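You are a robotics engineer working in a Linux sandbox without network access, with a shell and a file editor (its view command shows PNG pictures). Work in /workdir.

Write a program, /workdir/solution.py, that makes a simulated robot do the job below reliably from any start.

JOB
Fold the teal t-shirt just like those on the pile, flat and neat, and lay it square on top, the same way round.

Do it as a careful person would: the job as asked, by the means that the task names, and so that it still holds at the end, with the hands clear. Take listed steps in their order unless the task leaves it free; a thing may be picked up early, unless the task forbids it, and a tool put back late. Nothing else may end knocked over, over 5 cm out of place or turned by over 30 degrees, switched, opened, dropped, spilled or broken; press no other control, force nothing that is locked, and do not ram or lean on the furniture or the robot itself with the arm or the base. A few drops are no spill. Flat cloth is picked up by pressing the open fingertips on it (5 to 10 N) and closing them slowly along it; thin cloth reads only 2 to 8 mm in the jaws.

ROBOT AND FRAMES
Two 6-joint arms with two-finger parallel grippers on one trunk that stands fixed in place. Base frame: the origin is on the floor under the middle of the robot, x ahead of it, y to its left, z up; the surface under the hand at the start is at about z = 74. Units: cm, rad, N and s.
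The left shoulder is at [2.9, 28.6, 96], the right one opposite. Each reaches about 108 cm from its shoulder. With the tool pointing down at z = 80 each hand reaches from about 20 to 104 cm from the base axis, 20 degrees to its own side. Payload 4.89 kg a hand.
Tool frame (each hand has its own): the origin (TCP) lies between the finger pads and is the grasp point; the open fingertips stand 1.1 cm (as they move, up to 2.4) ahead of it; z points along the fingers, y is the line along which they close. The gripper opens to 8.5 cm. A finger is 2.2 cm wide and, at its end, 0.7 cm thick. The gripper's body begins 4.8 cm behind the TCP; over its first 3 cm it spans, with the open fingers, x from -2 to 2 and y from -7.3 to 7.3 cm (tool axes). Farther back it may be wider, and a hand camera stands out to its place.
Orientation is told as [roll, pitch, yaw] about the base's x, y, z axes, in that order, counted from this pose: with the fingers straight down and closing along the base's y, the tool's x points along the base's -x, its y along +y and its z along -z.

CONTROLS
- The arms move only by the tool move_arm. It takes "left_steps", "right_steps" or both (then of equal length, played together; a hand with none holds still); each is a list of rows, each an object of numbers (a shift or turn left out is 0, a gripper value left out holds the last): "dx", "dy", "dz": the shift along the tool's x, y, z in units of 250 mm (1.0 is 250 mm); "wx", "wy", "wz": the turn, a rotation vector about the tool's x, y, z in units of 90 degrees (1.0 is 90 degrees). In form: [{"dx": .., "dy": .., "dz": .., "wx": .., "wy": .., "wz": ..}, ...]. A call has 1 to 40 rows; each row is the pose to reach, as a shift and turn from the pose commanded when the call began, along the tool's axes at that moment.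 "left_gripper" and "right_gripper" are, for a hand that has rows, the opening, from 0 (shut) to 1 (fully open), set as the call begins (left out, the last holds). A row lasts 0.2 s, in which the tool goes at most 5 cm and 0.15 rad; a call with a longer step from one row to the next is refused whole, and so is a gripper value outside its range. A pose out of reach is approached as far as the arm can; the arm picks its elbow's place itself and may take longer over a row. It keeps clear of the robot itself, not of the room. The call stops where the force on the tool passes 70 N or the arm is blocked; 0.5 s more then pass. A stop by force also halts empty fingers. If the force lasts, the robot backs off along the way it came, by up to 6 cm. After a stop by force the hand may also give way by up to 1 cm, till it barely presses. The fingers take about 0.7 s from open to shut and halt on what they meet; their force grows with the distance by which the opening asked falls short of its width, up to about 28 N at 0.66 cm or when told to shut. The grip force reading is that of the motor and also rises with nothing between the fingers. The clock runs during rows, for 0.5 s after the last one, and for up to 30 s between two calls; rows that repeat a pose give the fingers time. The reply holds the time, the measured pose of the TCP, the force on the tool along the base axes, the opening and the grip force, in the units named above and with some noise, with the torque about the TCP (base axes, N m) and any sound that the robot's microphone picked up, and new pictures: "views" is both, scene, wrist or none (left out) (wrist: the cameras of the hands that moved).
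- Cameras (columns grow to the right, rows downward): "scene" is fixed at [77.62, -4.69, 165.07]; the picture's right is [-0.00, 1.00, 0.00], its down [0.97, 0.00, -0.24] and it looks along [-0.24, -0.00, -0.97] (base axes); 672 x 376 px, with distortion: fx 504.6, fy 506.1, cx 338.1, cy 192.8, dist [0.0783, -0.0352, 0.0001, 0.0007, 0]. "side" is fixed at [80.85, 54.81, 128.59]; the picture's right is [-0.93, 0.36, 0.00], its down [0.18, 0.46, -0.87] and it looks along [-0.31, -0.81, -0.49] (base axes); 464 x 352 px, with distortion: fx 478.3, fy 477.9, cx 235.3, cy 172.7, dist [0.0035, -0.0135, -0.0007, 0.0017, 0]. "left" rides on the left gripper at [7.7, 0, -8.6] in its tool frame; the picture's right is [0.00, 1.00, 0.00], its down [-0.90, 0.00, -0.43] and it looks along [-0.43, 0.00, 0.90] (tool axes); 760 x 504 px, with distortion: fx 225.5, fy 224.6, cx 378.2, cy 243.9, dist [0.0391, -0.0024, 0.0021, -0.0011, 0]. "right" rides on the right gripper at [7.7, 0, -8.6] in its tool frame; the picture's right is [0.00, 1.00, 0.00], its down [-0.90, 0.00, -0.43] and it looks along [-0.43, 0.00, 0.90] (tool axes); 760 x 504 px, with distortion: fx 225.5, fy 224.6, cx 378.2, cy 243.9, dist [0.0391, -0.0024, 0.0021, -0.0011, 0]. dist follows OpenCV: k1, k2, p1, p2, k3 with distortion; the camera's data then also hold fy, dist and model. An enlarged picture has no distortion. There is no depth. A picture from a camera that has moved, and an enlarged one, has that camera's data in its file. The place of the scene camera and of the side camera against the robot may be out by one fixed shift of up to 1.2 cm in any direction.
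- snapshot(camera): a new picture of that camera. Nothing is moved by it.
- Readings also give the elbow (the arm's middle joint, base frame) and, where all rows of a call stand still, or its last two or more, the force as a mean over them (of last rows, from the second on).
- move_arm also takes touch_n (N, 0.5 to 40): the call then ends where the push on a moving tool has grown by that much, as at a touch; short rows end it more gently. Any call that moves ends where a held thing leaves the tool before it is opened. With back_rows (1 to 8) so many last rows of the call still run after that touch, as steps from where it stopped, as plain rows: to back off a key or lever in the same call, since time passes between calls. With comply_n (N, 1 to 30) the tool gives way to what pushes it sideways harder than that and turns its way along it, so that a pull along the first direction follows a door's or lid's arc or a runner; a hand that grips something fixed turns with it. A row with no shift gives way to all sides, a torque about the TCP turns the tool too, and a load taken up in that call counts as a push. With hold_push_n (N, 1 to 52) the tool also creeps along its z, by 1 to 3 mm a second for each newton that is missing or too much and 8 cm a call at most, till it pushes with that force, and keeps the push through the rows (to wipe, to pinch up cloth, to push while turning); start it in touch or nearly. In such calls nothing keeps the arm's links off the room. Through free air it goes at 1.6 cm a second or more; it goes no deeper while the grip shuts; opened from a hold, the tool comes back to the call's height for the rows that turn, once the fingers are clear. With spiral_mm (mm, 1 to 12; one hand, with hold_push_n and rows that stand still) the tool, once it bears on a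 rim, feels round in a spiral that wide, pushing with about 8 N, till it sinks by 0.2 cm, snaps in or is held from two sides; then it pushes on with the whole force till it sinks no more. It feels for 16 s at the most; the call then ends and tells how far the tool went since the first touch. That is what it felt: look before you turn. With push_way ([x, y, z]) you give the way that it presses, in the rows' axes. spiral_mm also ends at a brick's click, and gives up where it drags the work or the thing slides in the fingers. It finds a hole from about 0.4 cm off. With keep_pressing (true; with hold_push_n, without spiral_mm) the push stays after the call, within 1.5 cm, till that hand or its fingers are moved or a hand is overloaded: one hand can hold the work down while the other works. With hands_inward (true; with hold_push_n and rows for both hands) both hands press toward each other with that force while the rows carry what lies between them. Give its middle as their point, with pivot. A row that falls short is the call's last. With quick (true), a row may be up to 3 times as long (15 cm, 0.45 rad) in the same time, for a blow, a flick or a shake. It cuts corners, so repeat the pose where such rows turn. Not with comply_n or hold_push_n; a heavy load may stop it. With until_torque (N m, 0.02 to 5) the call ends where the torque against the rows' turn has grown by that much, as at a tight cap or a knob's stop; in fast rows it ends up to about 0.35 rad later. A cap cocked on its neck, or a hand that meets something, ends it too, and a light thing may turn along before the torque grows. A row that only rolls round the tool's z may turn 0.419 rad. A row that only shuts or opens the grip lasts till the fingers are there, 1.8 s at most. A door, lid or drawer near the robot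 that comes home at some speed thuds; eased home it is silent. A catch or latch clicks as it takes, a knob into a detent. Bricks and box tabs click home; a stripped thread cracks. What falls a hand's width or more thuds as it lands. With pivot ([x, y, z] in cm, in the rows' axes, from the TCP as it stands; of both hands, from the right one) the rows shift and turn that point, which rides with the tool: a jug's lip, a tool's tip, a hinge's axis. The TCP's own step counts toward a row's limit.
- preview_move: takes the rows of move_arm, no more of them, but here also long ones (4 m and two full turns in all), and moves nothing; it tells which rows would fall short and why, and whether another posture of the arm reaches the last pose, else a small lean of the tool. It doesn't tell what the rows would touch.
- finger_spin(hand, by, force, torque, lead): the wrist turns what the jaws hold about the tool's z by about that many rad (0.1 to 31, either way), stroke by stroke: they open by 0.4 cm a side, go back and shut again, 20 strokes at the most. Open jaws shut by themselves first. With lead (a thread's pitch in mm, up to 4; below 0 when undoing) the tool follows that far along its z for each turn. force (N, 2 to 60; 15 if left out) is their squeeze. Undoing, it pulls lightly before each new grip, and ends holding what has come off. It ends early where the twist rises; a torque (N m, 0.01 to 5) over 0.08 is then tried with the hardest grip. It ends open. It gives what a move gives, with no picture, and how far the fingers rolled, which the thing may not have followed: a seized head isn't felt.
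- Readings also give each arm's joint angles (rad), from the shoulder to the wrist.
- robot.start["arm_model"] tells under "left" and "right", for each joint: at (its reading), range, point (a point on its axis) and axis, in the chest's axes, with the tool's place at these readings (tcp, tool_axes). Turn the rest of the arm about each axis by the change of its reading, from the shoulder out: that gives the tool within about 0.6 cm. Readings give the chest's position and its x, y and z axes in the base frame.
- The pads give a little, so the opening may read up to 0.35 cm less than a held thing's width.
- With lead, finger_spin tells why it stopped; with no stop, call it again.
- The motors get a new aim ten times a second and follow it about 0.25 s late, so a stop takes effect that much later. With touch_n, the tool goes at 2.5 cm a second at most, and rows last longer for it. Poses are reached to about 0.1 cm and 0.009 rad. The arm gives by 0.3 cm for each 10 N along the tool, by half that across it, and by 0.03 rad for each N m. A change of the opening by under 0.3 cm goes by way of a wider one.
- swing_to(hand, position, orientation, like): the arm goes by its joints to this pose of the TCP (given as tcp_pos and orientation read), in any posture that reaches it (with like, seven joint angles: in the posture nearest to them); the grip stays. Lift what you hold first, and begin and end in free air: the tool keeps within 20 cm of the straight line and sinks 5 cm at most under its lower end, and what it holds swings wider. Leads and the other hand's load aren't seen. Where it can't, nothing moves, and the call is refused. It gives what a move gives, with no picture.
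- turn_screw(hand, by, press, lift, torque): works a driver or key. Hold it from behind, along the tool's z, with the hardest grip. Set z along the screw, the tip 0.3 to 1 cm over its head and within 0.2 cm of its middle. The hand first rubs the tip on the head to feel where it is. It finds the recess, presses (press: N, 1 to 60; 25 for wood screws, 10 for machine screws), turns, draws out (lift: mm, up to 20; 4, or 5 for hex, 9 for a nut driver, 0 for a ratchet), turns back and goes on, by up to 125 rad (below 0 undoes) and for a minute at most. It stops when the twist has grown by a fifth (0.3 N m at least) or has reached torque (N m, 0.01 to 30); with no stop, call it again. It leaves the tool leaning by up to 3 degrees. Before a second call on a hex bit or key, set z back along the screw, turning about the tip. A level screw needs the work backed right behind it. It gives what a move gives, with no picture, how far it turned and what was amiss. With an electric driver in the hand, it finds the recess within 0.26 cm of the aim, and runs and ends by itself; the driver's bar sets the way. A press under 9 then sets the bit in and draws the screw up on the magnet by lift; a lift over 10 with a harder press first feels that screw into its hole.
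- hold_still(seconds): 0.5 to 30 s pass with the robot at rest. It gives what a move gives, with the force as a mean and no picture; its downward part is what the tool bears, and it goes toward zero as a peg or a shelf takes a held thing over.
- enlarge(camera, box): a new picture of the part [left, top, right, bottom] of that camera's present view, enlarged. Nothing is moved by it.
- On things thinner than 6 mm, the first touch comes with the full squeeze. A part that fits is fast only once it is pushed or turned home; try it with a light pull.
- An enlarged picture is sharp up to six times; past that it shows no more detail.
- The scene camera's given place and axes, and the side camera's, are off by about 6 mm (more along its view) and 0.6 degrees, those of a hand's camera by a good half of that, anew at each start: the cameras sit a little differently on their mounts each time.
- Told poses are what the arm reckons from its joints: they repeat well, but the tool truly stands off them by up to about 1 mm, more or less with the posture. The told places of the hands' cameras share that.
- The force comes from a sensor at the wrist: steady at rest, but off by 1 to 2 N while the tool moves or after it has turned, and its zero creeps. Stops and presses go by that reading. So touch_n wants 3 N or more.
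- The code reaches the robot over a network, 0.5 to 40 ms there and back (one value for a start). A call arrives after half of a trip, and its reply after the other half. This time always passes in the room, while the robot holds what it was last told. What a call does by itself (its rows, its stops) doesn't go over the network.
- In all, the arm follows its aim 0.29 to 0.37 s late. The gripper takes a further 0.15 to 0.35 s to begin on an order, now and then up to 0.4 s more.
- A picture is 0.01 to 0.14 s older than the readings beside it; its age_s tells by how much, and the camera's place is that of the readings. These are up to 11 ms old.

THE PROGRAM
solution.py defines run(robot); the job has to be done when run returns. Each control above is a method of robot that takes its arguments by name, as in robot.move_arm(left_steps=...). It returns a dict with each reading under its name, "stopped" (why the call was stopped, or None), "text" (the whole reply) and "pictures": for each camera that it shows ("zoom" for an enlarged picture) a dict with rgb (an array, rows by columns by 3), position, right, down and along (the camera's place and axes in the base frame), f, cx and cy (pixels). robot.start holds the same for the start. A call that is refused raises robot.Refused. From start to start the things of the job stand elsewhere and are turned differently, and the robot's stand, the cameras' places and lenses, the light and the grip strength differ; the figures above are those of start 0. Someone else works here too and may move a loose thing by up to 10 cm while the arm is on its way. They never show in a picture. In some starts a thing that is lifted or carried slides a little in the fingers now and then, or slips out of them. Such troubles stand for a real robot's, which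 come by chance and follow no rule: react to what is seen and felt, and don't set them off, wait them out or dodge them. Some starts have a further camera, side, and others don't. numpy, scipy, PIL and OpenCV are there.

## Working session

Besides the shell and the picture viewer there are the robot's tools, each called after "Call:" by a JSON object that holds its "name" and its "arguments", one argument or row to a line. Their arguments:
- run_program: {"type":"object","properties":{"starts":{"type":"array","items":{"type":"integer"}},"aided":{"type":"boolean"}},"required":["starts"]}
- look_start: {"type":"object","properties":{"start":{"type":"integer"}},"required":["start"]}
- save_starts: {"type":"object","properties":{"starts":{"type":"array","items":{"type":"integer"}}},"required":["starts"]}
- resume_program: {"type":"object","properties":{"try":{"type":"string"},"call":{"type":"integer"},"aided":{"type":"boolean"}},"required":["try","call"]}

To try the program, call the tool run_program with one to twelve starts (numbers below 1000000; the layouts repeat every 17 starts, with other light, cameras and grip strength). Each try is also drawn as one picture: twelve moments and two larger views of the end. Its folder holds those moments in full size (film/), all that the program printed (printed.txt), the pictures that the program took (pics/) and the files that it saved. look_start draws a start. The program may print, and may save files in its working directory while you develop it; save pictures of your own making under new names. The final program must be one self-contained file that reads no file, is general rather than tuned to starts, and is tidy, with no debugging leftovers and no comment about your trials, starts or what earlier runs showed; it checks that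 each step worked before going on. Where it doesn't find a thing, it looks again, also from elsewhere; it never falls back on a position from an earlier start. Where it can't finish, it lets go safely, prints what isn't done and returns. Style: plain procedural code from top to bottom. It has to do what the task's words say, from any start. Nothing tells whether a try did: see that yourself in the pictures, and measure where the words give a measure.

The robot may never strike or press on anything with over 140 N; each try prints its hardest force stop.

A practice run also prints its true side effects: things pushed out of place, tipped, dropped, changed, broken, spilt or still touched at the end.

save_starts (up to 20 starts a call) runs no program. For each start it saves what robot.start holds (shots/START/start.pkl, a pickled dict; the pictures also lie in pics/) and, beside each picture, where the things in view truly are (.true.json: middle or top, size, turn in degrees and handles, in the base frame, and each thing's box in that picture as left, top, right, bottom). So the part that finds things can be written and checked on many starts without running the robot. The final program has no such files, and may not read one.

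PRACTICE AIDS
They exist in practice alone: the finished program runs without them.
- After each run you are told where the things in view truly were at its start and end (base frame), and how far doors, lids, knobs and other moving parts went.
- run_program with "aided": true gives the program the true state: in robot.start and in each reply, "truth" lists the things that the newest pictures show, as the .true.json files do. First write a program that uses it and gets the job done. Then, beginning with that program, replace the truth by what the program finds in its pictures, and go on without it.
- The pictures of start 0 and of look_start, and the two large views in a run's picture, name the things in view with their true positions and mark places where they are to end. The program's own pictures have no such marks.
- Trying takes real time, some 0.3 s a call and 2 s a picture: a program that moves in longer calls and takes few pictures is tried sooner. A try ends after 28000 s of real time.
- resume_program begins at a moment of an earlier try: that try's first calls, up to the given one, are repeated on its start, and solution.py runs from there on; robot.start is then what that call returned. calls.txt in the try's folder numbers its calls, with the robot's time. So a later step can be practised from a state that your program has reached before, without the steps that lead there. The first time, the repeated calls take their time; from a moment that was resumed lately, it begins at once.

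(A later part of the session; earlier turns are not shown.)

View /workdir/tmp/a.png

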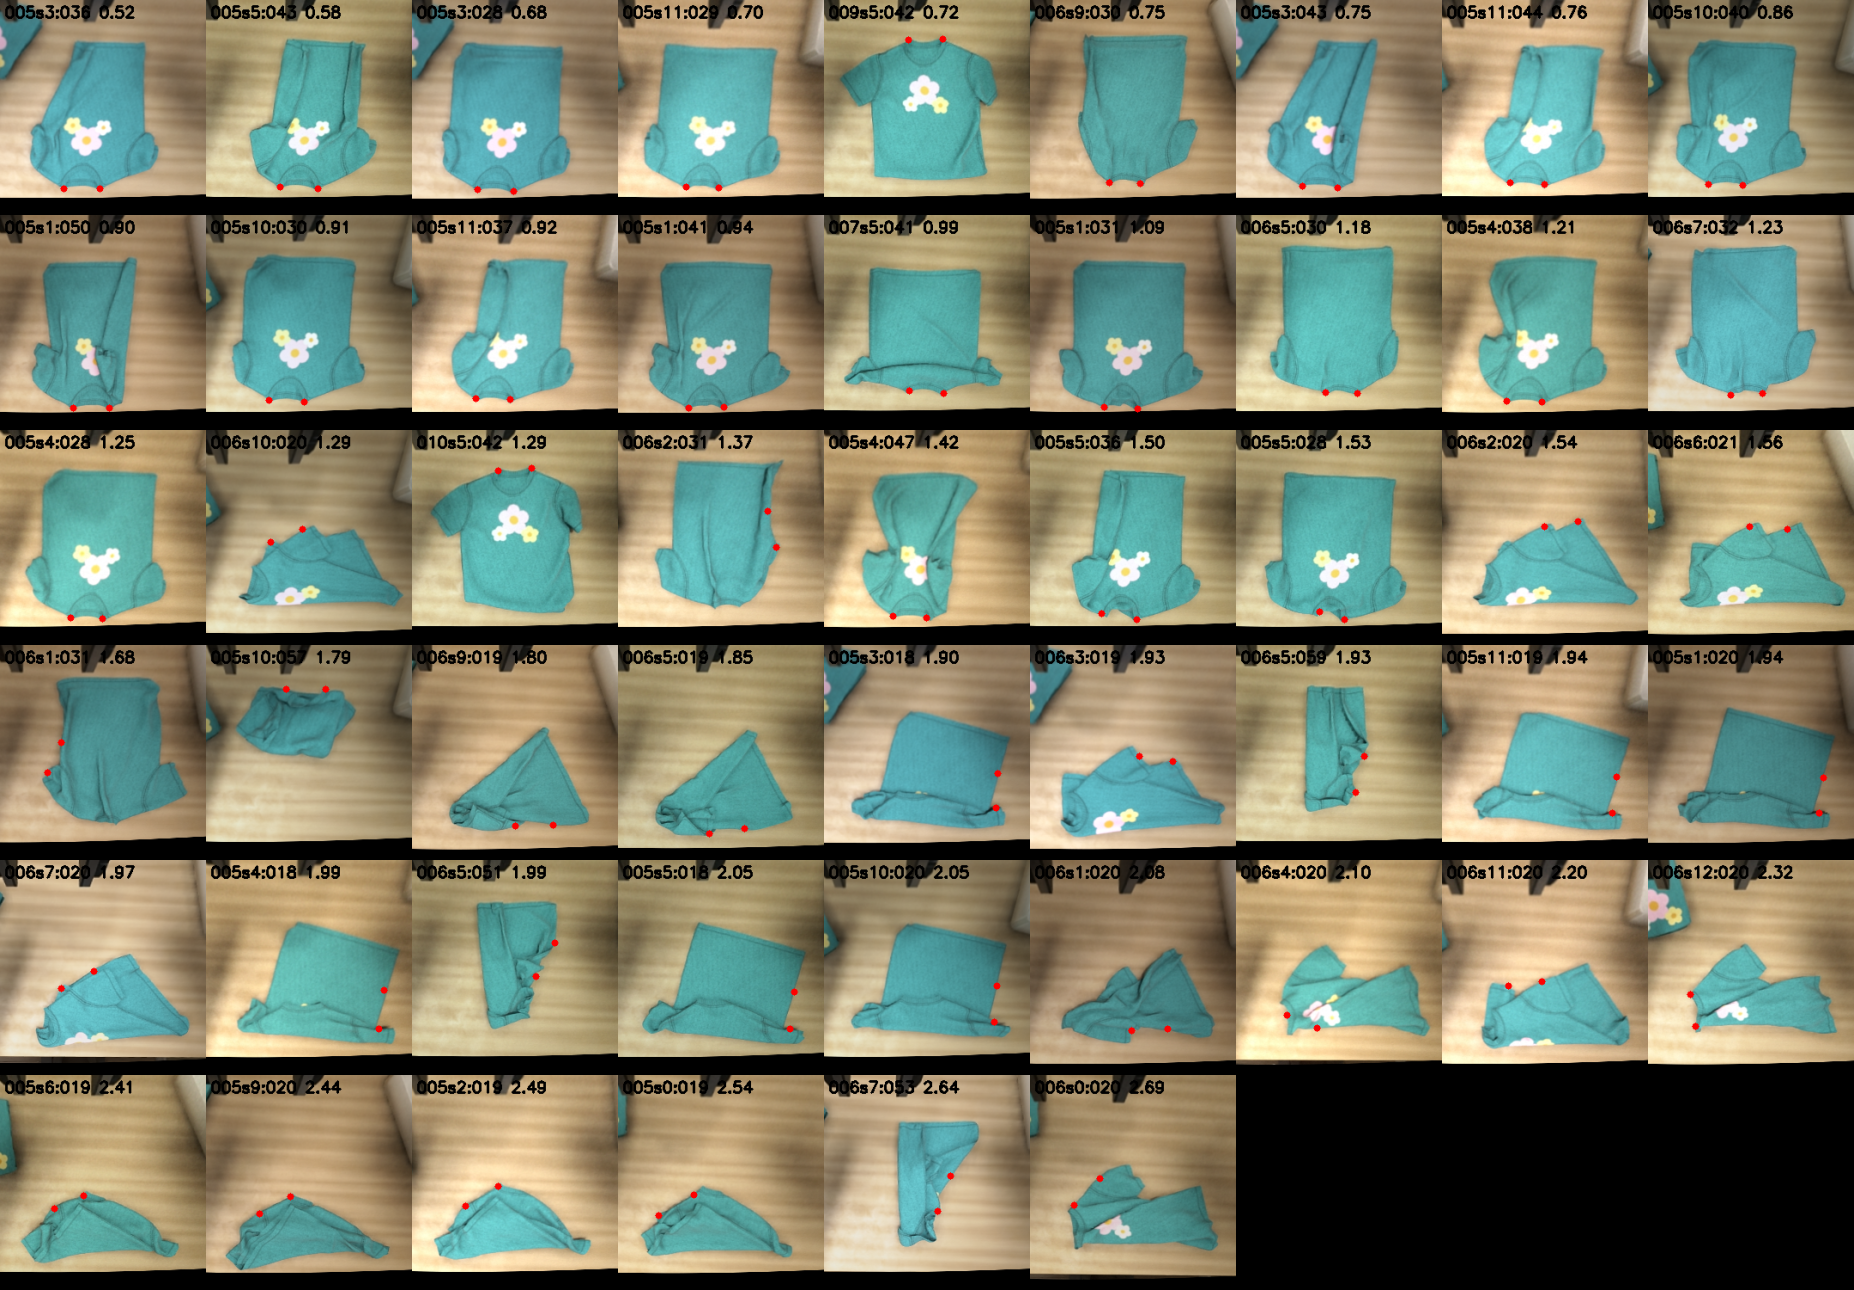

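```bash
cd /workdir; ls; ls runs tmp; cat lib0.py; cat lib1.py
```

```text
exp.py
fake.py
kin.py
last.py
lib0.py
lib1.py
pics
runs
shots
solution.py
start0
story.py
tmp
vis.py
runs:
002_start0
003_start0
003_start1
003_start2
003_start3
004_start0
004_start1
004_start2
004_start3
004_start4
004_start5
004_start6
004_start7
005_start0
005_start1
005_start10
005_start11
005_start2
005_start3
005_start4
005_start5
005_start6
005_start7
005_start8
005_start9
006_start0
006_start1
006_start10
006_start11
006_start12
006_start2
006_start3
006_start4
006_start5
006_start6
006_start7
006_start9
007_start5
008_start5
009_start5
010_start5

tmp:
a.png
b.png
d1.py
det.py
dry.py
exp005.py
exp006.py
load.txt
log.txt
mk.py
states.py
variants.json
import time
import numpy as np
import cv2
from scipy.spatial.transform import Rotation as Rot

DOWN = np.diag([-1.0, 1.0, -1.0])
S = {}
CMD = {}
LOG = []
TZ = 74.0

def note(reply):
    for k, v in reply.items():
        if k not in ('pictures', 'text'):
            S[k] = v
    return reply

def pose(hand):
    return np.array(S[hand + '_tcp_pos'], float), Rot.from_euler('xyz', S[hand + '_orientation']).as_matrix() @ DOWN

def ori(yaw=0.0, lean=(0, 0)):
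    return Rot.from_rotvec([lean[1], -lean[0], 0]).as_matrix() @ Rot.from_euler('z', yaw).as_matrix() @ DOWN

def tip(xy, h, yaw, lean=(0, 0)):
    R = ori(yaw, lean)
    return np.array([xy[0], xy[1], TZ + h]) - 2.4 * R[:, 2], R

def begin(robot):
    note(robot.start)
    for h in ('left', 'right'):
        CMD[h] = pose(h)

def rows_for(hand, poses):
    p0, R0 = CMD[hand]
    out = []
    prev = np.zeros(3)
    for p, R in poses:
        d = R0.T @ (np.asarray(p, float) - p0) / 25.0
        w = Rot.from_matrix(R0.T @ R).as_rotvec()
        if np.linalg.norm(w - prev) > 3:
            w = w * (1 - 2 * np.pi / np.linalg.norm(w))
        prev = w
        w = w / (np.pi / 2)
        out.append(dict(dx=float(d[0]), dy=float(d[1]), dz=float(d[2]), wx=float(w[0]), wy=float(w[1]), wz=float(w[2])))
    return out

def play(robot, paths, grip=None, **kw):
    n = max(len(v) for v in paths.values())
    paths = {h: list(v) + [v[-1]] * (n - len(v)) for h, v in paths.items()}
    views = kw.pop('views', None)
    for i in range(0, n, 40):
        a = dict(kw)
        for h, v in paths.items():
            a[h + '_steps'] = rows_for(h, v[i:i + 40])
            if grip and h in grip:
                a[h + '_gripper'] = float(grip[h])
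        if views and i + 40 >= n:
            a['views'] = views
        t = time.time()
        r = note(robot.move_arm(**a))
        short = []
        for h, v in paths.items():
            CMD[h] = v[i:i + 40][-1]
            if r['stopped'] or 'hold_push_n' in kw or np.linalg.norm(pose(h)[0] - CMD[h][0]) > 1.5:
                CMD[h] = pose(h)
        log('t=%.1f real %.0f' % (r['clock'], time.time() - t), (r['stopped'] or '')[:70], *[l[:200] for l in r['text'].split('\n') if 'reach' in l or 'short' in l or 'sound' in l], *[(h, S[h + '_tcp_pos'], S[h + '_contact_force'], S[h + '_opening'], S[h + '_finger_force']) for h in paths])
        if r['stopped']:
            break
    return r

def log(*a):
    with open('log.txt', 'a') as f:
        print(*a, file=f)

def line(a, b, n):
    w = Rot.from_matrix(a[1].T @ b[1]).as_rotvec()
    return [(a[0] + (np.asarray(b[0], float) - a[0]) * t, a[1] @ Rot.from_rotvec(w * t).as_matrix()) for t in np.arange(1, n + 1) / n]

def via(robot, ways, step=4.6, grip=None, rest=0, **kw):
    paths = {h: [] for h in ways}
    last = {h: CMD[h] for h in ways}
    for i in range(max(len(w) for w in ways.values())):
        n = 1
        goals = {}
        for h, w in ways.items():
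            g = w[min(i, len(w) - 1)]
            goals[h] = (np.asarray(g[0], float), last[h][1] if g[1] is None else g[1])
            n = max(n, int(np.ceil(np.linalg.norm(goals[h][0] - last[h][0]) / step)), int(np.ceil(Rot.from_matrix(last[h][1].T @ goals[h][1]).magnitude() / 0.14)))
        for h in ways:
            paths[h] += line(last[h], goals[h], n)
            last[h] = goals[h]
    return play(robot, {h: p + [p[-1]] * rest for h, p in paths.items()}, grip, **kw)

def tr(r):
    for t in r.get('truth') or []:
        if t['name']=='teal t-shirt':
            log('TRUE', t['centre'], t['own_corners'], t['neck'], t['lies_open'], t['top_z'], t['corners']); return t

def which(robot):
    L=[53.31,53.79,62.7,53.92,67.02,49.31,57.32,49.78,62.07,56.0,60.56,63.45,59.98,59.37,58.88,67.13,67.71]
    return int(np.argmin(np.abs(np.array(L)-robot.start['left_tcp_pos'][0])))

def pinch(robot, pts, op=4.0, h=1.0, views=None, mode='push'):
    via(robot, {k:[tip(p,7,a),tip(p,h,a)] for k,(p,a) in pts.items()}, grip={k:op/8.5 for k in pts})
    if mode=='pos':
        via(robot, {k:[tip(p,-0.2,a)] for k,(p,a) in pts.items()})
        return via(robot, {k:[CMD[k]] for k in pts}, grip={k:0 for k in pts}, views=views)
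    if len(pts)==1:
        via(robot, {k:[tip(p,-1,a)] for k,(p,a) in pts.items()}, touch_n=4)
    else:
        via(robot, {k:[tip(p,0.0,a)] for k,(p,a) in pts.items()})
    return via(robot, {k:[CMD[k]] for k in pts}, grip={k:0 for k in pts}, hold_push_n=7, rest=1, views=views)

def release(robot, hands, op=4.0):
    via(robot, {k:[CMD[k]] for k in hands}, grip={k:op/8.5 for k in hands})

def look(robot, x=52, z=116, y=0):
    w={}
    for k,s in (('left',1),('right',-1)):
        p,R=CMD[k]
        w[k]=[(p-R[:,2]*4+[0,0,3] if p[2]<90 else p,None),([x,y+15*s,z],ori())]
    return via(robot,w,views='both')
import os, json
RES=4; X0,X1,Y0,Y1=15,105,-50,70
GX,GY=np.meshgrid(X0+np.arange((X1-X0)*RES)/RES,Y0+np.arange((Y1-Y0)*RES)/RES,indexing='ij')
SG={'left':1,'right':-1}
Q=np.pi/2
def unit(v):
    v=np.array(v[:2],float); return v/np.linalg.norm(v)
def along(v, near=0.0):
    a=np.arctan2(v[1],v[0])-np.pi/2
    return near+(a-near+np.pi/2)%np.pi-np.pi/2
def both(f):
    return {'left':f(1),'right':f(-1)}
def project(p,P):
    d=np.asarray(P,float)-np.array(p['position'])
    z=np.maximum(d@np.array(p['along']),1e-3)
    x=d@np.array(p['right'])/z; y=d@np.array(p['down'])/z
    k1,k2,p1,p2,k3=p['dist'] if p.get('dist') is not None else np.zeros(5)
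    r2=np.minimum(x*x+y*y,5); g=1+k1*r2+k2*r2*r2+k3*r2**3
    u=x*g+2*p1*x*y+p2*(r2+2*x*x); v=y*g+p1*(r2+2*y*y)+2*p2*x*y
    return np.stack([u*p['f']+p['cx'],v*(p.get('fy') or p['f'])+p['cy']],-1)
def topview(p,z=TZ+0.3):
    uv=np.clip(project(p,np.stack([GX,GY,GX*0+z],-1)),-99,2000).astype(np.float32)
    rgb=cv2.remap(np.ascontiguousarray(p['rgb']),uv[...,0],uv[...,1],cv2.INTER_LINEAR).astype(np.float32)
    u,v=uv[...,0],uv[...,1]
    ok=(u>1)&(u<758)&(v>1)&(v<np.minimum(502,278+0.6*np.maximum(0,abs(u-380)-95)))
    return rgb,ok
def tealness(rgb):
    return (rgb[...,1]-rgb[...,0])/(rgb[...,1]+rgb[...,0]+12)
def shirt_mask(r,near):
    s=0;n=0
    for h in SG:
        if h in r['pictures']:
            rgb,ok=topview(r['pictures'][h]); s=s+tealness(rgb)*ok; n=n+ok
    m=(s/np.maximum(n,1)>0.13).astype(np.uint8)
    m=cv2.morphologyEx(m,cv2.MORPH_OPEN,np.ones((3,3),np.uint8))
    cs=[c for c in cv2.findContours(m,cv2.RETR_EXTERNAL,cv2.CHAIN_APPROX_NONE)[0] if cv2.contourArea(c)>60*RES*RES]
    xy=lambda c: c[:,0,::-1]/RES+[X0,Y0]
    c=min(cs,key=lambda c:np.linalg.norm(xy(c).mean(0)-near[:2]))
    out=np.zeros_like(m); cv2.drawContours(out,[c],-1,1,-1)
    return out>0,xy(c)
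def variant():
    vs=json.load(open('/workdir/tmp/variants.json'))
    for i,v in enumerate(vs):
        try: os.mkdir('/tmp/variant_%s_%d'%(vs[0].get('id'),i))
        except OSError: continue
        log('variant',v); print('variant',v); return v
def look(robot, x=52, z=116, y=0):
    w={}
    for k,s in SG.items():
        p,R=CMD[k]
        w[k]=[(p+[0,0,7] if p[2]<90 else p,None),([x,y+15*s,z],ori())]
    return via(robot,w,views='wrist')
def frame(t):
    oc=np.array(t['own_corners'])[:,:2]
    hm=(oc[0]+oc[1])/2; u=unit(np.array(t['neck'][:2])-hm); e=np.array([u[1],-u[0]]); e*=np.sign(e[1])
    L=np.linalg.norm(np.array(t['neck'][:2])-hm)+1.2
    return oc,hm,u,e,L
def foldpath(p,q,yaw,lean,hf=0.75,h0=1.0):
    p,q=np.array(p),np.array(q); d=np.linalg.norm(q-p)/2; v=unit(q-p)
    out=[]
    for t in np.linspace(0,1,9)[1:]:
        a=t*np.pi
        s=(1-np.cos(a))/2*0.5+t*0.5
        out.append(tip(p+(q-p)*s, hf*d*np.sin(a)+h0*t, yaw, -v*lean*t))
    return out
```

```bash
cd /workdir; cat exp.py; cat tmp/det.py; cat tmp/exp006.py
```

```text
def shoulders(robot,r,t,a,be,ln=0.5):
    oc,hm,u,e,L=frame(t)
    m,c=shirt_mask(r,np.array(t['centre']))
    A,B=(c-hm)@e,(c-hm)@u
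    pts={}
    for h,s in SG.items():
        aa=min(a,(A*s)[B>33].max()-1.5)
        pts[h]=hm+e*aa*s+u*(B[abs(A-aa*s)<0.5].max()-1.2); log(h,aa,(pts[h]-hm)@u)
    a1=along(u,Q)-np.pi; ys={'left':a1,'right':a1+np.pi}
    pinch(robot,{h:(pts[h],ys[h]) for h in SG},op=3.5,mode='pos')
    w=np.linalg.norm(pts['left']-pts['right'])/2-0.5
    d=-np.sign(u[0]); x0=(pts['left'][0]+pts['right'][0])/2
    X=lambda x: 51+d*x
    via(robot,both(lambda s:[tip((x0+d*2,w*s),8,(d*be-Q)*s),tip((x0+d*6,w*s),20,(d*be-Q)*s),tip((X(-9),w*s),40,(d*be-Q)*s)]),rest=1,grip={h:0 for h in SG})
    r=via(robot,both(lambda s:[tip((X(-9),(w+2)*s),40,(d*be-Q)*s)]),touch_n=3,views='both'); tr(r)
    w=CMD['left'][0][1]-0.3
    T=lambda x,h,l,b:(lambda s: tip((X(x),w*s),h,(d*be*b-Q)*s,(-d*l,0)))
    path=[T(-24,37,-0.3,1),T(-15,27,-0.2,1),T(0,13,0.2,0.8),T(10,4,ln,0.2),T(14,0.9,ln,0)]
    via(robot,both(lambda s:[f(s) for f in path]),step=3.5)
    release(robot,SG,3.5)
    r=look(robot); return r,tr(r)

def run(robot):
    begin(robot)
    v=variant()
    r=robot.start; t=tr(r)
    for a,be in v['ab']:
        r,t=shoulders(robot,r,t,a,be)
        robot.enlarge(camera='left',box=[120,0,560,290])
import sys; sys.path.insert(0,'/workdir')
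import numpy as np, cv2
from scipy import ndimage
import solution as s
RES,X0,Y0=s.RES,s.X0,s.Y0
def sample(img,P,order=1):
    P=np.asarray(P)
    return ndimage.map_coordinates(img,[(P[...,0]-X0)*RES,(P[...,1]-Y0)*RES],order=order,mode='nearest')
def depth(m):
    m=m.astype(np.uint8)
    return (cv2.distanceTransform(m,cv2.DIST_L2,5)-cv2.distanceTransform(1-m,cv2.DIST_L2,5)-np.where(m,0.5,-0.5))/RES
def resample(c,step=0.5):
    c=ndimage.gaussian_filter1d(c,1.0,axis=0,mode='wrap')
    if cv2.contourArea(c.astype(np.float32),True)<0: c=c[::-1]
    c=np.vstack([c,c[:1]]); t=np.r_[0,np.cumsum(np.linalg.norm(np.diff(c,axis=0),axis=1))]
    q=np.arange(0,t[-1],step)
    return np.stack([np.interp(q,t,c[:,0]),np.interp(q,t,c[:,1])],1)
def collar(D,c):
    "best (score, middle, across, down) of collar + shoulder line; c counter-clockwise"
    best=(9,)
    n=len(c); out=[]
    for k in range(17,27):
        p,q=c,np.roll(c,-k,0); w=np.linalg.norm(q-p,axis=1); e=(q-p)/w[:,None]; d=np.stack([-e[:,1],e[:,0]],1); m=(p+q)/2
        at=lambda a,b: m[:,None]+np.asarray(a)[...,None]*e[:,None]+np.asarray(b)[...,None]*d[:,None]
        h=w[:,None]/2
        t=np.linspace(-1,1,9)[None]
        neck=np.abs(sample(D,at(t*h,1.1*(1-t*t)+0*h))).mean(1)
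        cost=2*neck+0.15*np.maximum(0,np.abs(w-10.4)-0.8)
        for sg in (1,-1):
            r=np.array([[0.6,1.1,2.5,4,5.5,7,8.5]])
            b=np.interp(r,[0,1.1,4.8,8.5],[0,1.4,3.2,4.7])
            cost=cost+0.5*(np.minimum(np.abs(sample(D,at(sg*(h+r),b+0*h))),2)/(0.7+r/8)).mean(1)
        inside=np.array([[-8,0,8,-8,0,8]]),np.array([[8,8,8,14,14,14]])
        cost=cost+np.clip(2-sample(D,at(inside[0]+0*h,inside[1]+0*h)),0,3).mean(1)
        i=int(np.argmin(cost))
        if cost[i]<best[0]: best=(cost[i],m[i],e[i],d[i],i,(i+k)%n)
    return best
if __name__=='__main__':
    import states, vis
    ims=[]
    for name,ps in list(states.states('005*'))+list(states.states('006*'))+list(states.states('0[01][079]*')):
        try: m,c=s.shirt_mask({'pictures':ps},np.array([48,0]))
        except Exception: continue
        if m.sum()<500*16 or len(ps)<2: continue
        D=depth(m); c=resample(c); b=collar(D,c)
        im=np.clip(s.topview(list(ps.values())[0])[0],0,255).astype(np.uint8).copy()
        px=lambda p:(int((p[1]-Y0)*RES),int((p[0]-X0)*RES))
        cv2.circle(im,px(c[b[4]]),4,(255,0,0),-1); cv2.circle(im,px(c[b[5]]),4,(255,0,0),-1)
        im=im[20:270,80:320][::-1,::-1].copy(); cv2.putText(im,'%s %.2f'%(name,b[0]),(5,20),0,0.6,(0,0,0),2); ims.append((b[0],im))
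    ims.sort(key=lambda x:x[0])
    vis.sheet([i for _,i in ims],9,'a.png',h=215)
def unit(v):
    v=np.array(v[:2],float); return v/np.linalg.norm(v)
def along(v, near=0.0):
    "yaw with the jaws closing along v"
    a=np.arctan2(v[1],v[0])-np.pi/2
    return near+(a-near+np.pi/2)%np.pi-np.pi/2
def both(f):
    return {'left':f(1),'right':f(-1)}
SG={'left':1,'right':-1}
Q=np.pi/2

def foldpath(p,q,yaw,lean,hf=0.75,h0=1.0):
    p,q=np.array(p),np.array(q); d=np.linalg.norm(q-p)/2; v=unit(q-p)
    out=[]
    for t in np.linspace(0,1,9)[1:]:
        a=t*np.pi
        s=(1-np.cos(a))/2*0.5+t*0.5
        out.append(tip(p+(q-p)*s, hf*d*np.sin(a)+h0*t, yaw, -v*lean*t))
    return out

def frame(t):
    oc=np.array(t['own_corners'])[:,:2]
    hm=(oc[0]+oc[1])/2; u=unit(np.array(t['neck'][:2])-hm); e=np.array([u[1],-u[0]]); e*=np.sign(e[1])
    L=np.linalg.norm(np.array(t['neck'][:2])-hm)+1.2
    return oc,hm,u,e,L

def run(robot):
    begin(robot)
    t=tr(robot.start); c=np.array(t['centre'][:2])-[74.3,-4.2]
    k=which(robot); log('k',k)
    piles=[q for q in robot.start['truth'] if q['name'].startswith('folded')]
    mode='pos' if k%4!=0 else 'push'
    via(robot,{'right':[([42,-32,104],ori())],'left':[([52,14,104],ori())]},views='wrist')
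    jit=np.array([[0,0],[0.8,0],[0,0.8]][k//4%3])
    pinch(robot,{'left':(c+[65.0,-6.5]+jit,0)},op=4.3,mode=mode)
    p=CMD['left'][0]; yw=[0,1.5,-1.5,-3.0][k%4]
    via(robot,{'left':[(p+[-3,0,15],None),([42,-4,120],ori(yw/2)),([38,-16,116],ori(yw))]},rest=1)
    via(robot,{'left':[([38,-6,108],None),([38,24,80],None)]})
    t=tr(via(robot,{'right':[([42,-14,104],ori())]},views='wrist'))
    oc=np.array(t['own_corners'])[:,:2]; i=int(np.argmin(oc[:2,1])); v=unit(np.array(t['centre'][:2])-oc[i])
    pinch(robot,{'right':(oc[i]+1.5*v,along(v,-0.7))},op=4,mode=mode)
    via(robot,{h:[(CMD[h][0]+[0,-3*s,10],None),([58,15*s-3,112],None)] for h,s in SG.items()})
    via(robot,{h:[([58,24*s-3,112],None)] for h,s in SG.items()},touch_n=3)
    w=CMD['left'][0][1]+3-0.6
    via(robot,both(lambda s:[([66,w*s-3,107],None),([54,w*s-3,96],None),([34,w*s-3,78],None)]))
    release(robot,SG)
    t=tr(look(robot,x=50))
    log('--- hem')
    oc=np.array(t['own_corners'])[:,:2]
    hl,hr=oc[0],oc[1]
    e=unit(hl-hr)
    if e[1]<-0.5 or np.linalg.norm(hl-hr)<24: return
    u=np.array([-e[1],e[0]]); u*=np.sign(u@(np.array(t['centre'][:2])-hl))
    ang=[0,0.8,Q][k%3]
    a0=np.arctan2(-e[0],e[1])
    ins=[(1.0,1.8),(1.3,1.3),(1.8,1.0)][k%3]
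    op=3.5
    pinch(robot,{'left':(hl-ins[0]*e+ins[1]*u,a0-ang),'right':(hr+ins[0]*e+ins[1]*u,a0+ang)},op=op,mode=mode)
    w=13.0; m=(hl+hr)/2
    def hold(m,a,h): 
        return lambda s: tip(m+s*w*np.array([-np.sin(a),np.cos(a)]),h,a-ang*s)
    via(robot,both(lambda s:[hold(m+u*8,a0,18)(s),hold(np.array([46,0]),a0*0.6,38)(s),hold(np.array([42,0]),a0*0.3,44)(s),hold(np.array([40,0]),0,44)(s)]))
    r=via(robot,both(lambda s:[tip((40,18*s),44,-ang*s)]),touch_n=3,views='wrist'); tr(r)
    w=CMD['left'][0][1]-0.5
    ln=0.5
    via(robot,both(lambda s:[tip((29,w*s),41,-ang*s),tip((39,w*s),31,-ang*s),tip((66,w*s),4,-ang*s,(-ln,0)),tip((70,w*s),0.6,-ang*s,(-ln,0))]),step=4)
    release(robot,SG,op)
    t=tr(look(robot))
    robot.enlarge(camera='left',box=[120,0,560,290])
    oc,hm,u,e,L=frame(t)
    P=lambda a,b: hm+a*e+b*u
    if k<4 or np.linalg.norm(oc[2]-oc[3])<45:
        log('--- shoulders')
        a,b=[(14.5,35.3),(17,33.8)][k%2]
        a1=along(u,Q)-np.pi; ys={'left':a1,'right':a1+np.pi}
        pinch(robot,{h:(P(a*s,b),ys[h]) for h,s in SG.items()},op=3.5,mode=mode)
        w=a-1
        via(robot,both(lambda s:[tip((44,w*s),22,-Q*s),tip((60,w*s),41,-Q*s)]))
        r=via(robot,both(lambda s:[tip((60,(w+4)*s),41,-Q*s)]),touch_n=3); tr(r)
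        w=CMD['left'][0][1]-0.5
        via(robot,both(lambda s:[tip((72,w*s),37,-Q*s),tip((64,w*s),27,-Q*s),tip((39,w*s),4,-Q*s,(ln,0)),tip((35,w*s),0.6,-Q*s,(ln,0))]),step=4)
        release(robot,SG,op)
        t=tr(look(robot))
        robot.enlarge(camera='left',box=[120,0,560,290])
        oc,hm,u,e,L=frame(t)
    log('--- sides')
    a0=along(e)
    F=8.7; ln=0.5 if k>=6 else 0.0
    for h,s in SG.items():
        o='right' if h=='left' else 'left'
        sl=oc[2] if (oc[2]-hm)@e*s>0 else oc[3]
        sa,sb=abs((sl-hm)@e),(sl-hm)@u
        log('sleeve',sa,sb,L)
        pts={h:(max(sa-3.0,17.5),28.5),o:(14.5,2.5)}
        pinch(robot,{j:(P(a*s,b),a0) for j,(a,b) in pts.items()},op=4,mode=mode)
        via(robot,{j:foldpath(P(a*s,b),P((2*F-a)*s,b),a0,ln,hf=0.85) for j,(a,b) in pts.items()},step=3)
        release(robot,pts,3)
        tr(look(robot))
    log('--- cross')
    T,H,scoop={0:(0,0,0),1:(0,1,0),4:(0,0,1),5:(0,1,1),2:(1,1,0),6:(1,0,0),10:(1,0,1),11:(1,1,1),3:(3,0,0),12:(3,0,0),7:(4,0,0),9:(4,0,1)}[k]
    a1=along(u,Q)-np.pi; ys={'left':a1,'right':a1+np.pi}
    f=L-22.0
    b=1.3 if H else L-4.0
    pinch(robot,{h:(P(7*s,b),ys[h]) for h,s in SG.items()},op=4,h=1.6,mode=mode)
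    via(robot,{h:foldpath(P(7*s,b),P(7*s,2*f-b+(-1.5 if H else 1.5)),ys[h],0.5 if H else 0.2,h0=2) for h,s in SG.items()},step=3)
    release(robot,SG,3)
    r=look(robot); t=tr(r)
    piles+=[q for q in r['truth'] if q['name'].startswith('folded')]
    log('--- carry',T,H,scoop)
    pile=max(piles,key=lambda q:q['centre'][2]); pa=np.radians(pile['yaw']+90); pu=np.array([np.cos(pa),np.sin(pa)]); pc=np.array(pile['centre'][:2]); pe=np.array([-pu[1],pu[0]])
    cs=np.array(t['corners'])[:,:2]; A=(cs-hm)@e; B=(cs-hm)@u
    if T<2:
        d=u if H else -u
        E0=P((A.max()+A.min())/2,B.min() if H else B.max())
        hs={'left':0} if T==0 else {'left':7,'right':-7}
        G=lambda h,x: E0+e*hs[h]*1.0+d*x
        y2={'left':pa-Q,'right':pa+Q}
        D=lambda h,x: pc+pe*hs[h]+pu*x
    else:
        d=-e
        E0=P(A.max(),(B.min()+B.max())/2)
        hs={'left':-0.5} if T==4 else {'left':6,'right':-8}
        G=lambda h,x: E0-u*hs[h]+d*x
        ys={'left':a0,'right':a0}; y2={'left':pa,'right':pa}
        D=lambda h,x: pc+pu*hs[h]+pe*x
    if len(hs)==1: via(robot,{'right':[([45,-25,100],ori())]})
    l=d*0
    if not scoop: pinch(robot,{h:(G(h,1.5),ys[h]) for h in hs},op=5.5,h=2.5,mode=mode)
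    else:
        l=d*0.75
        def low(h,x,z,half):
            p,R=tip(G(h,x),z,ys[h],l); y=R[:,1]*np.sign(R[2,1]); return p+y*(half+0.7),R
        via(robot,{h:[low(h,-3,8,2.2),low(h,-2,0.2,2.2),low(h,2.5,0.0,2.2)] for h in hs},grip={h:4.4/8.5 for h in hs},step=3)
        via(robot,{h:[low(h,2.5,0.0,2.2)]*2+[low(h,2.5,0.0,1.5),low(h,2.5,0.0,0.8),low(h,2.5,0.0,0.6)] for h in hs},grip={h:0 for h in hs},rest=2)
    if T<2:
        via(robot,{h:[tip(G(h,8),12,ys[h],l),tip(G(h,16),29,ys[h])] for h in hs},step=3)
        robot.snapshot(camera='scene'); robot.snapshot(camera='right')
        tr(via(robot,{h:[tip(D(h,4),30,y2[h],pu*0.6)] for h in hs},step=3,views='both',rest=1))
        via(robot,{h:[tip(D(h,11),26,y2[h],pu*0.8),tip(D(h,4),20,y2[h],pu*0.8),tip(D(h,-9),5.6,y2[h],pu*0.8)] for h in hs},step=2.5)
        back=-pu
    else:
        mid={h:(G(h,0)+D(h,-12))/2 for h in hs}
        via(robot,{h:[tip(G(h,1),7,ys[h],l),tip(D(h,-9),9,y2[h],-pe*0.3*(T==4))] for h in hs},step=2.5)
        robot.snapshot(camera='scene'); robot.snapshot(camera='right')
        rl=lambda h: np.array([0.5,0.45])*(h=='right')
        via(robot,{h:[tip(D(h,5),8,y2[h],-pe*0.5*(T==4)+rl(h)),tip(D(h,8),5.4,y2[h],-pe*0.7*(T==4)+rl(h))] for h in hs},step=2.5)
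        back=pe
    release(robot,hs,3)
    via(robot,{h:[(CMD[h][0]+np.r_[back*(3 if T!=3 else 0),2],None),(CMD[h][0]+np.r_[back*(4 if T!=3 else 0),10],None)] for h in hs})
    tr(via(robot,{'left':[(np.r_[pc+[0,0],108],ori())],'right':[([45,-15,108],ori())]},views='both'))
    robot.enlarge(camera='left',box=[250,60,510,290])
```

```bash
cd /workdir; cat fake.py; cat kin.py; cat story.py; cat last.py; cat tmp/states.py; cat tmp/dry.py; nproc; free -g
```

```text
"""Dry run of the motions against the reach model: no physics."""
import pickle, json, sys, numpy as np, kin
from scipy.spatial.transform import Rotation as Rot
class Refused(Exception): pass
class Fake:
    Refused=Refused
    def __init__(s,n,truth):
        s.start=pickle.load(open(f'/workdir/shots/{n}/start.pkl','rb')); s.st=dict(s.start); s.truth=truth
        s.start['truth']=[t for c in ('scene','left') for t in json.load(open(f'/workdir/shots/{n}/pics/000_{c}.true.json'))['things']]
        s.q={h:np.array(s.start[h+'_joint angles'])[kin.J] for h in ('left','right')}; s.n=0
    def move_arm(s,**a):
        n=0; s.n+=1
        for h in ('left','right'):
            rows=a.get(h+'_steps')
            if not rows: continue
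            assert len(rows)<=40
            p0=np.array(s.st[h+'_tcp_pos']); R0=Rot.from_euler('xyz',s.st[h+'_orientation']).as_matrix()@kin.DOWN
            pp,RR=p0,R0; worst=0
            if a.get('touch_n') and abs(rows[-1]['dz'])<0.01: rows=rows[:1]
            for r in rows:
                p=p0+R0@np.array([r['dx'],r['dy'],r['dz']])*25; R=R0@Rot.from_rotvec(np.array([r['wx'],r['wy'],r['wz']])*np.pi/2).as_matrix()
                assert np.linalg.norm(p-pp)<5.01 and Rot.from_matrix(RR.T@R).magnitude()<0.151
                pp,RR=p,R; s.q[h],e=kin.ik(h,p,R,s.q[h]); worst=max(worst,e)
            if worst>0.2: print('call',s.n,h,'short by %.1f'%worst,p.round(),s.q[h].round(2))
            s.st[h+'_tcp_pos']=list(p.round(2)); s.st[h+'_orientation']=list(Rot.from_matrix(R@kin.DOWN).as_euler('xyz')); n=len(rows)
        s.st['clock']+=n*0.2+0.5; s.st['truth']=s.truth(s)
        return dict(s.st)
    def enlarge(s,**a): return dict(s.st)
    snapshot=enlarge
import numpy as np, pickle
from scipy.spatial.transform import Rotation as Rot
from scipy.optimize import least_squares
AM=pickle.load(open('/workdir/shots/0/start.pkl','rb'))['arm_model']
J=[0,1,3,4,5,6]
DOWN=np.diag([-1.,1,-1])
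def ori(yaw=0,pitch=0,roll=0): return Rot.from_euler('xyz',[roll,pitch,yaw]).as_matrix()@DOWN
def fk(h,q):
    m=AM[h]; R=np.eye(3); t=np.zeros(3); pts=[]
    for j,a in zip(J,q):
        p=np.array(m['point'][j]); pts.append(R@p+t+[0,0,96])
        r=Rot.from_rotvec(np.array(m['axis'][j])*(a-m['at'][j])).as_matrix()
        t=t+R@(p-r@p); R=R@r
    return R@np.array(m['tcp'])+t+[0,0,96], R@np.array(m['tool_axes']).T, pts
def ik(h,p,R,q0=None):
    m=AM[h]
    if q0 is None: q0=np.array(m['at'])[J]
    rg=np.array(m['range'])[J]
    def f(q):
        a,b,_=fk(h,q); return np.r_[a-p,30*Rot.from_matrix(b.T@R).as_rotvec()]
    s=least_squares(f,np.clip(q0,rg[:,0]+1e-3,rg[:,1]-1e-3),bounds=(rg[:,0],rg[:,1]),max_nfev=40)
    return s.x,np.linalg.norm(s.fun)
def follow(h,poses,q=None,n=6,show=True):
    if q is None: q=np.array(AM[h]['at'])[J]
    for p,R in poses:
        p=np.array(p,float); a,b,_=fk(h,q); w=Rot.from_matrix(b.T@R).as_rotvec(); worst=0
        for t in np.arange(1,n+1)/n:
            q,e=ik(h,a+(p-a)*t,b@Rot.from_rotvec(w*t).as_matrix(),q); worst=max(worst,e)
        pts=fk(h,q)[2]
        if show: print(h,p,'q',q.round(2),'err %.1f worst %.1f'%(e,worst),'elbow',pts[2].round(),'w1',pts[3].round(),'w2',pts[4].round())
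    return q
def frame(z,x):
    z=np.array(z,float);z/=np.linalg.norm(z);x=np.array(x,float);x-=z*(x@z);x/=np.linalg.norm(x)
    return np.stack([x,np.cross(z,x),z],1)
import sys,glob,os
from vis import *
def merged(d,n,kw):
    fs=[f'{d}/pics/{n}_{h}.png' for h in ('left','right')]
    ps=[load(f) for f in fs if os.path.exists(f)]
    ps=[p for p in ps if p['position'][2]>105 and abs(p['position'][1])<20] or ps
    ims=[top(p,**kw) for p in ps]
    if len(ims)==1: return ims[0]
    a,b=ims; da=a.astype(int).sum(2)<170
    a=a.copy(); a[da]=b[da]; return a
def looks(d):
    out=[]
    for n in sorted({os.path.basename(f)[:3] for f in glob.glob(d+'/pics/*_left.png')+glob.glob(d+'/pics/*_right.png')})[1:]:
        for h in ('left','right'):
            f=f'{d}/pics/{n}_{h}.png'
            if os.path.exists(f):
                p=load(f)
                if p['position'][2]>108 and abs(abs(p['position'][1])-15)<1.5 and p['position'][0]>33 and abs(p['right'][1])>0.99: out.append(n); break
    return out
if __name__=='__main__':
    run=sys.argv[1]; rows=[]; sc=float(sys.argv[3]) if len(sys.argv)>3 else 4
    sl=eval('slice('+sys.argv[4]+')') if len(sys.argv)>4 else slice(None)
    for s in sys.argv[2].split(','):
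        d=f'runs/{run}_start{s}'; ims=[]
        for n in looks(d)[sl]:
            im=grid(merged(d,n,dict(x0=18,x1=80,y0=-31,y1=31,s=sc)),80,31,sc); cv2.putText(im,f'{s}:{n}',(20,30),0,0.6,(0,0,0),2); ims.append(im)
        rows.append(ims)
    m=max(map(len,rows)); k=max(1,int(1900/(62*sc))//m)
    sheet([r[i] if i<len(r) else rows[0][0]*0 for r in rows for i in range(m)],m*k,'tmp/a.png')
import cv2,glob,sys,numpy as np
from vis import *
ims=[]
for r in sys.argv[1].split(','):
    d=glob.glob(f'runs/{r}*')[0]+'/'
    fs=sorted(f for k in (sys.argv[2].split(',') if len(sys.argv)>2 else ('zoom','scene')) for f in glob.glob(d+f'pics/*{k}.png') if '/000_' not in f)
    for f in fs:
        im=cv2.imread(f)[:,:,::-1].copy(); cv2.putText(im,f[5:].replace('pics/',''),(10,30),0,0.8,(255,0,0),2); ims.append(im)
sheet(ims,min(len(ims),3 if len(ims)<7 else 4),'tmp/a.png',h=340 if len(ims)<7 else 260)
"""All look states so far: (name, pictures, truth)"""
import glob,os,re,ast,sys; sys.path.insert(0,'/workdir')
import vis, story, numpy as np
def pics(d,n):
    out={}
    for h in ('left','right'):
        f=f'{d}/pics/{n}_{h}.png'
        if os.path.exists(f):
            p=vis.load(f)
            if p['position'][2]>105: out[h]=p
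    return out
def states(pat):
    for d in sorted(glob.glob('/workdir/runs/'+pat)):
        for n in story.looks(d):
            yield os.path.basename(d).replace('_start','s')+':'+n, pics(d,n)
import sys; sys.path.insert(0,'/workdir')
import fake, solution, os
os.chdir('/workdir/tmp')
def truth(s):
    if s.n<9: oc=[[42,-6,77],[35,-13,74],[39,16,74],[40,-24,77]]; nk=[0,0,0]
    elif s.n<18: oc=[[63,-10,77],[34,-22,74],[35,20,74],[35,-20,77]]; nk=[0,0,0]
    else: oc=[[70,15.5,77],[70,-15.5,74],[39,24,74],[39,-24,77]]; nk=[30,0,0]
    return [dict(name='teal t-shirt',centre=[45,-3,75],own_corners=oc,neck=nk,lies_open=1,top_z=76,corners=[[51,-9,0],[51,9,0],[73,9,0],[73,-9,0]])]
for n in (3,):
    f=fake.Fake(n,truth); solution.run(f); print(n,f.n,f.st['clock'])
2
               total        used        free      shared  buff/cache   available
Mem:               3           0           3           0           0           3
Swap:              0           0           0
```

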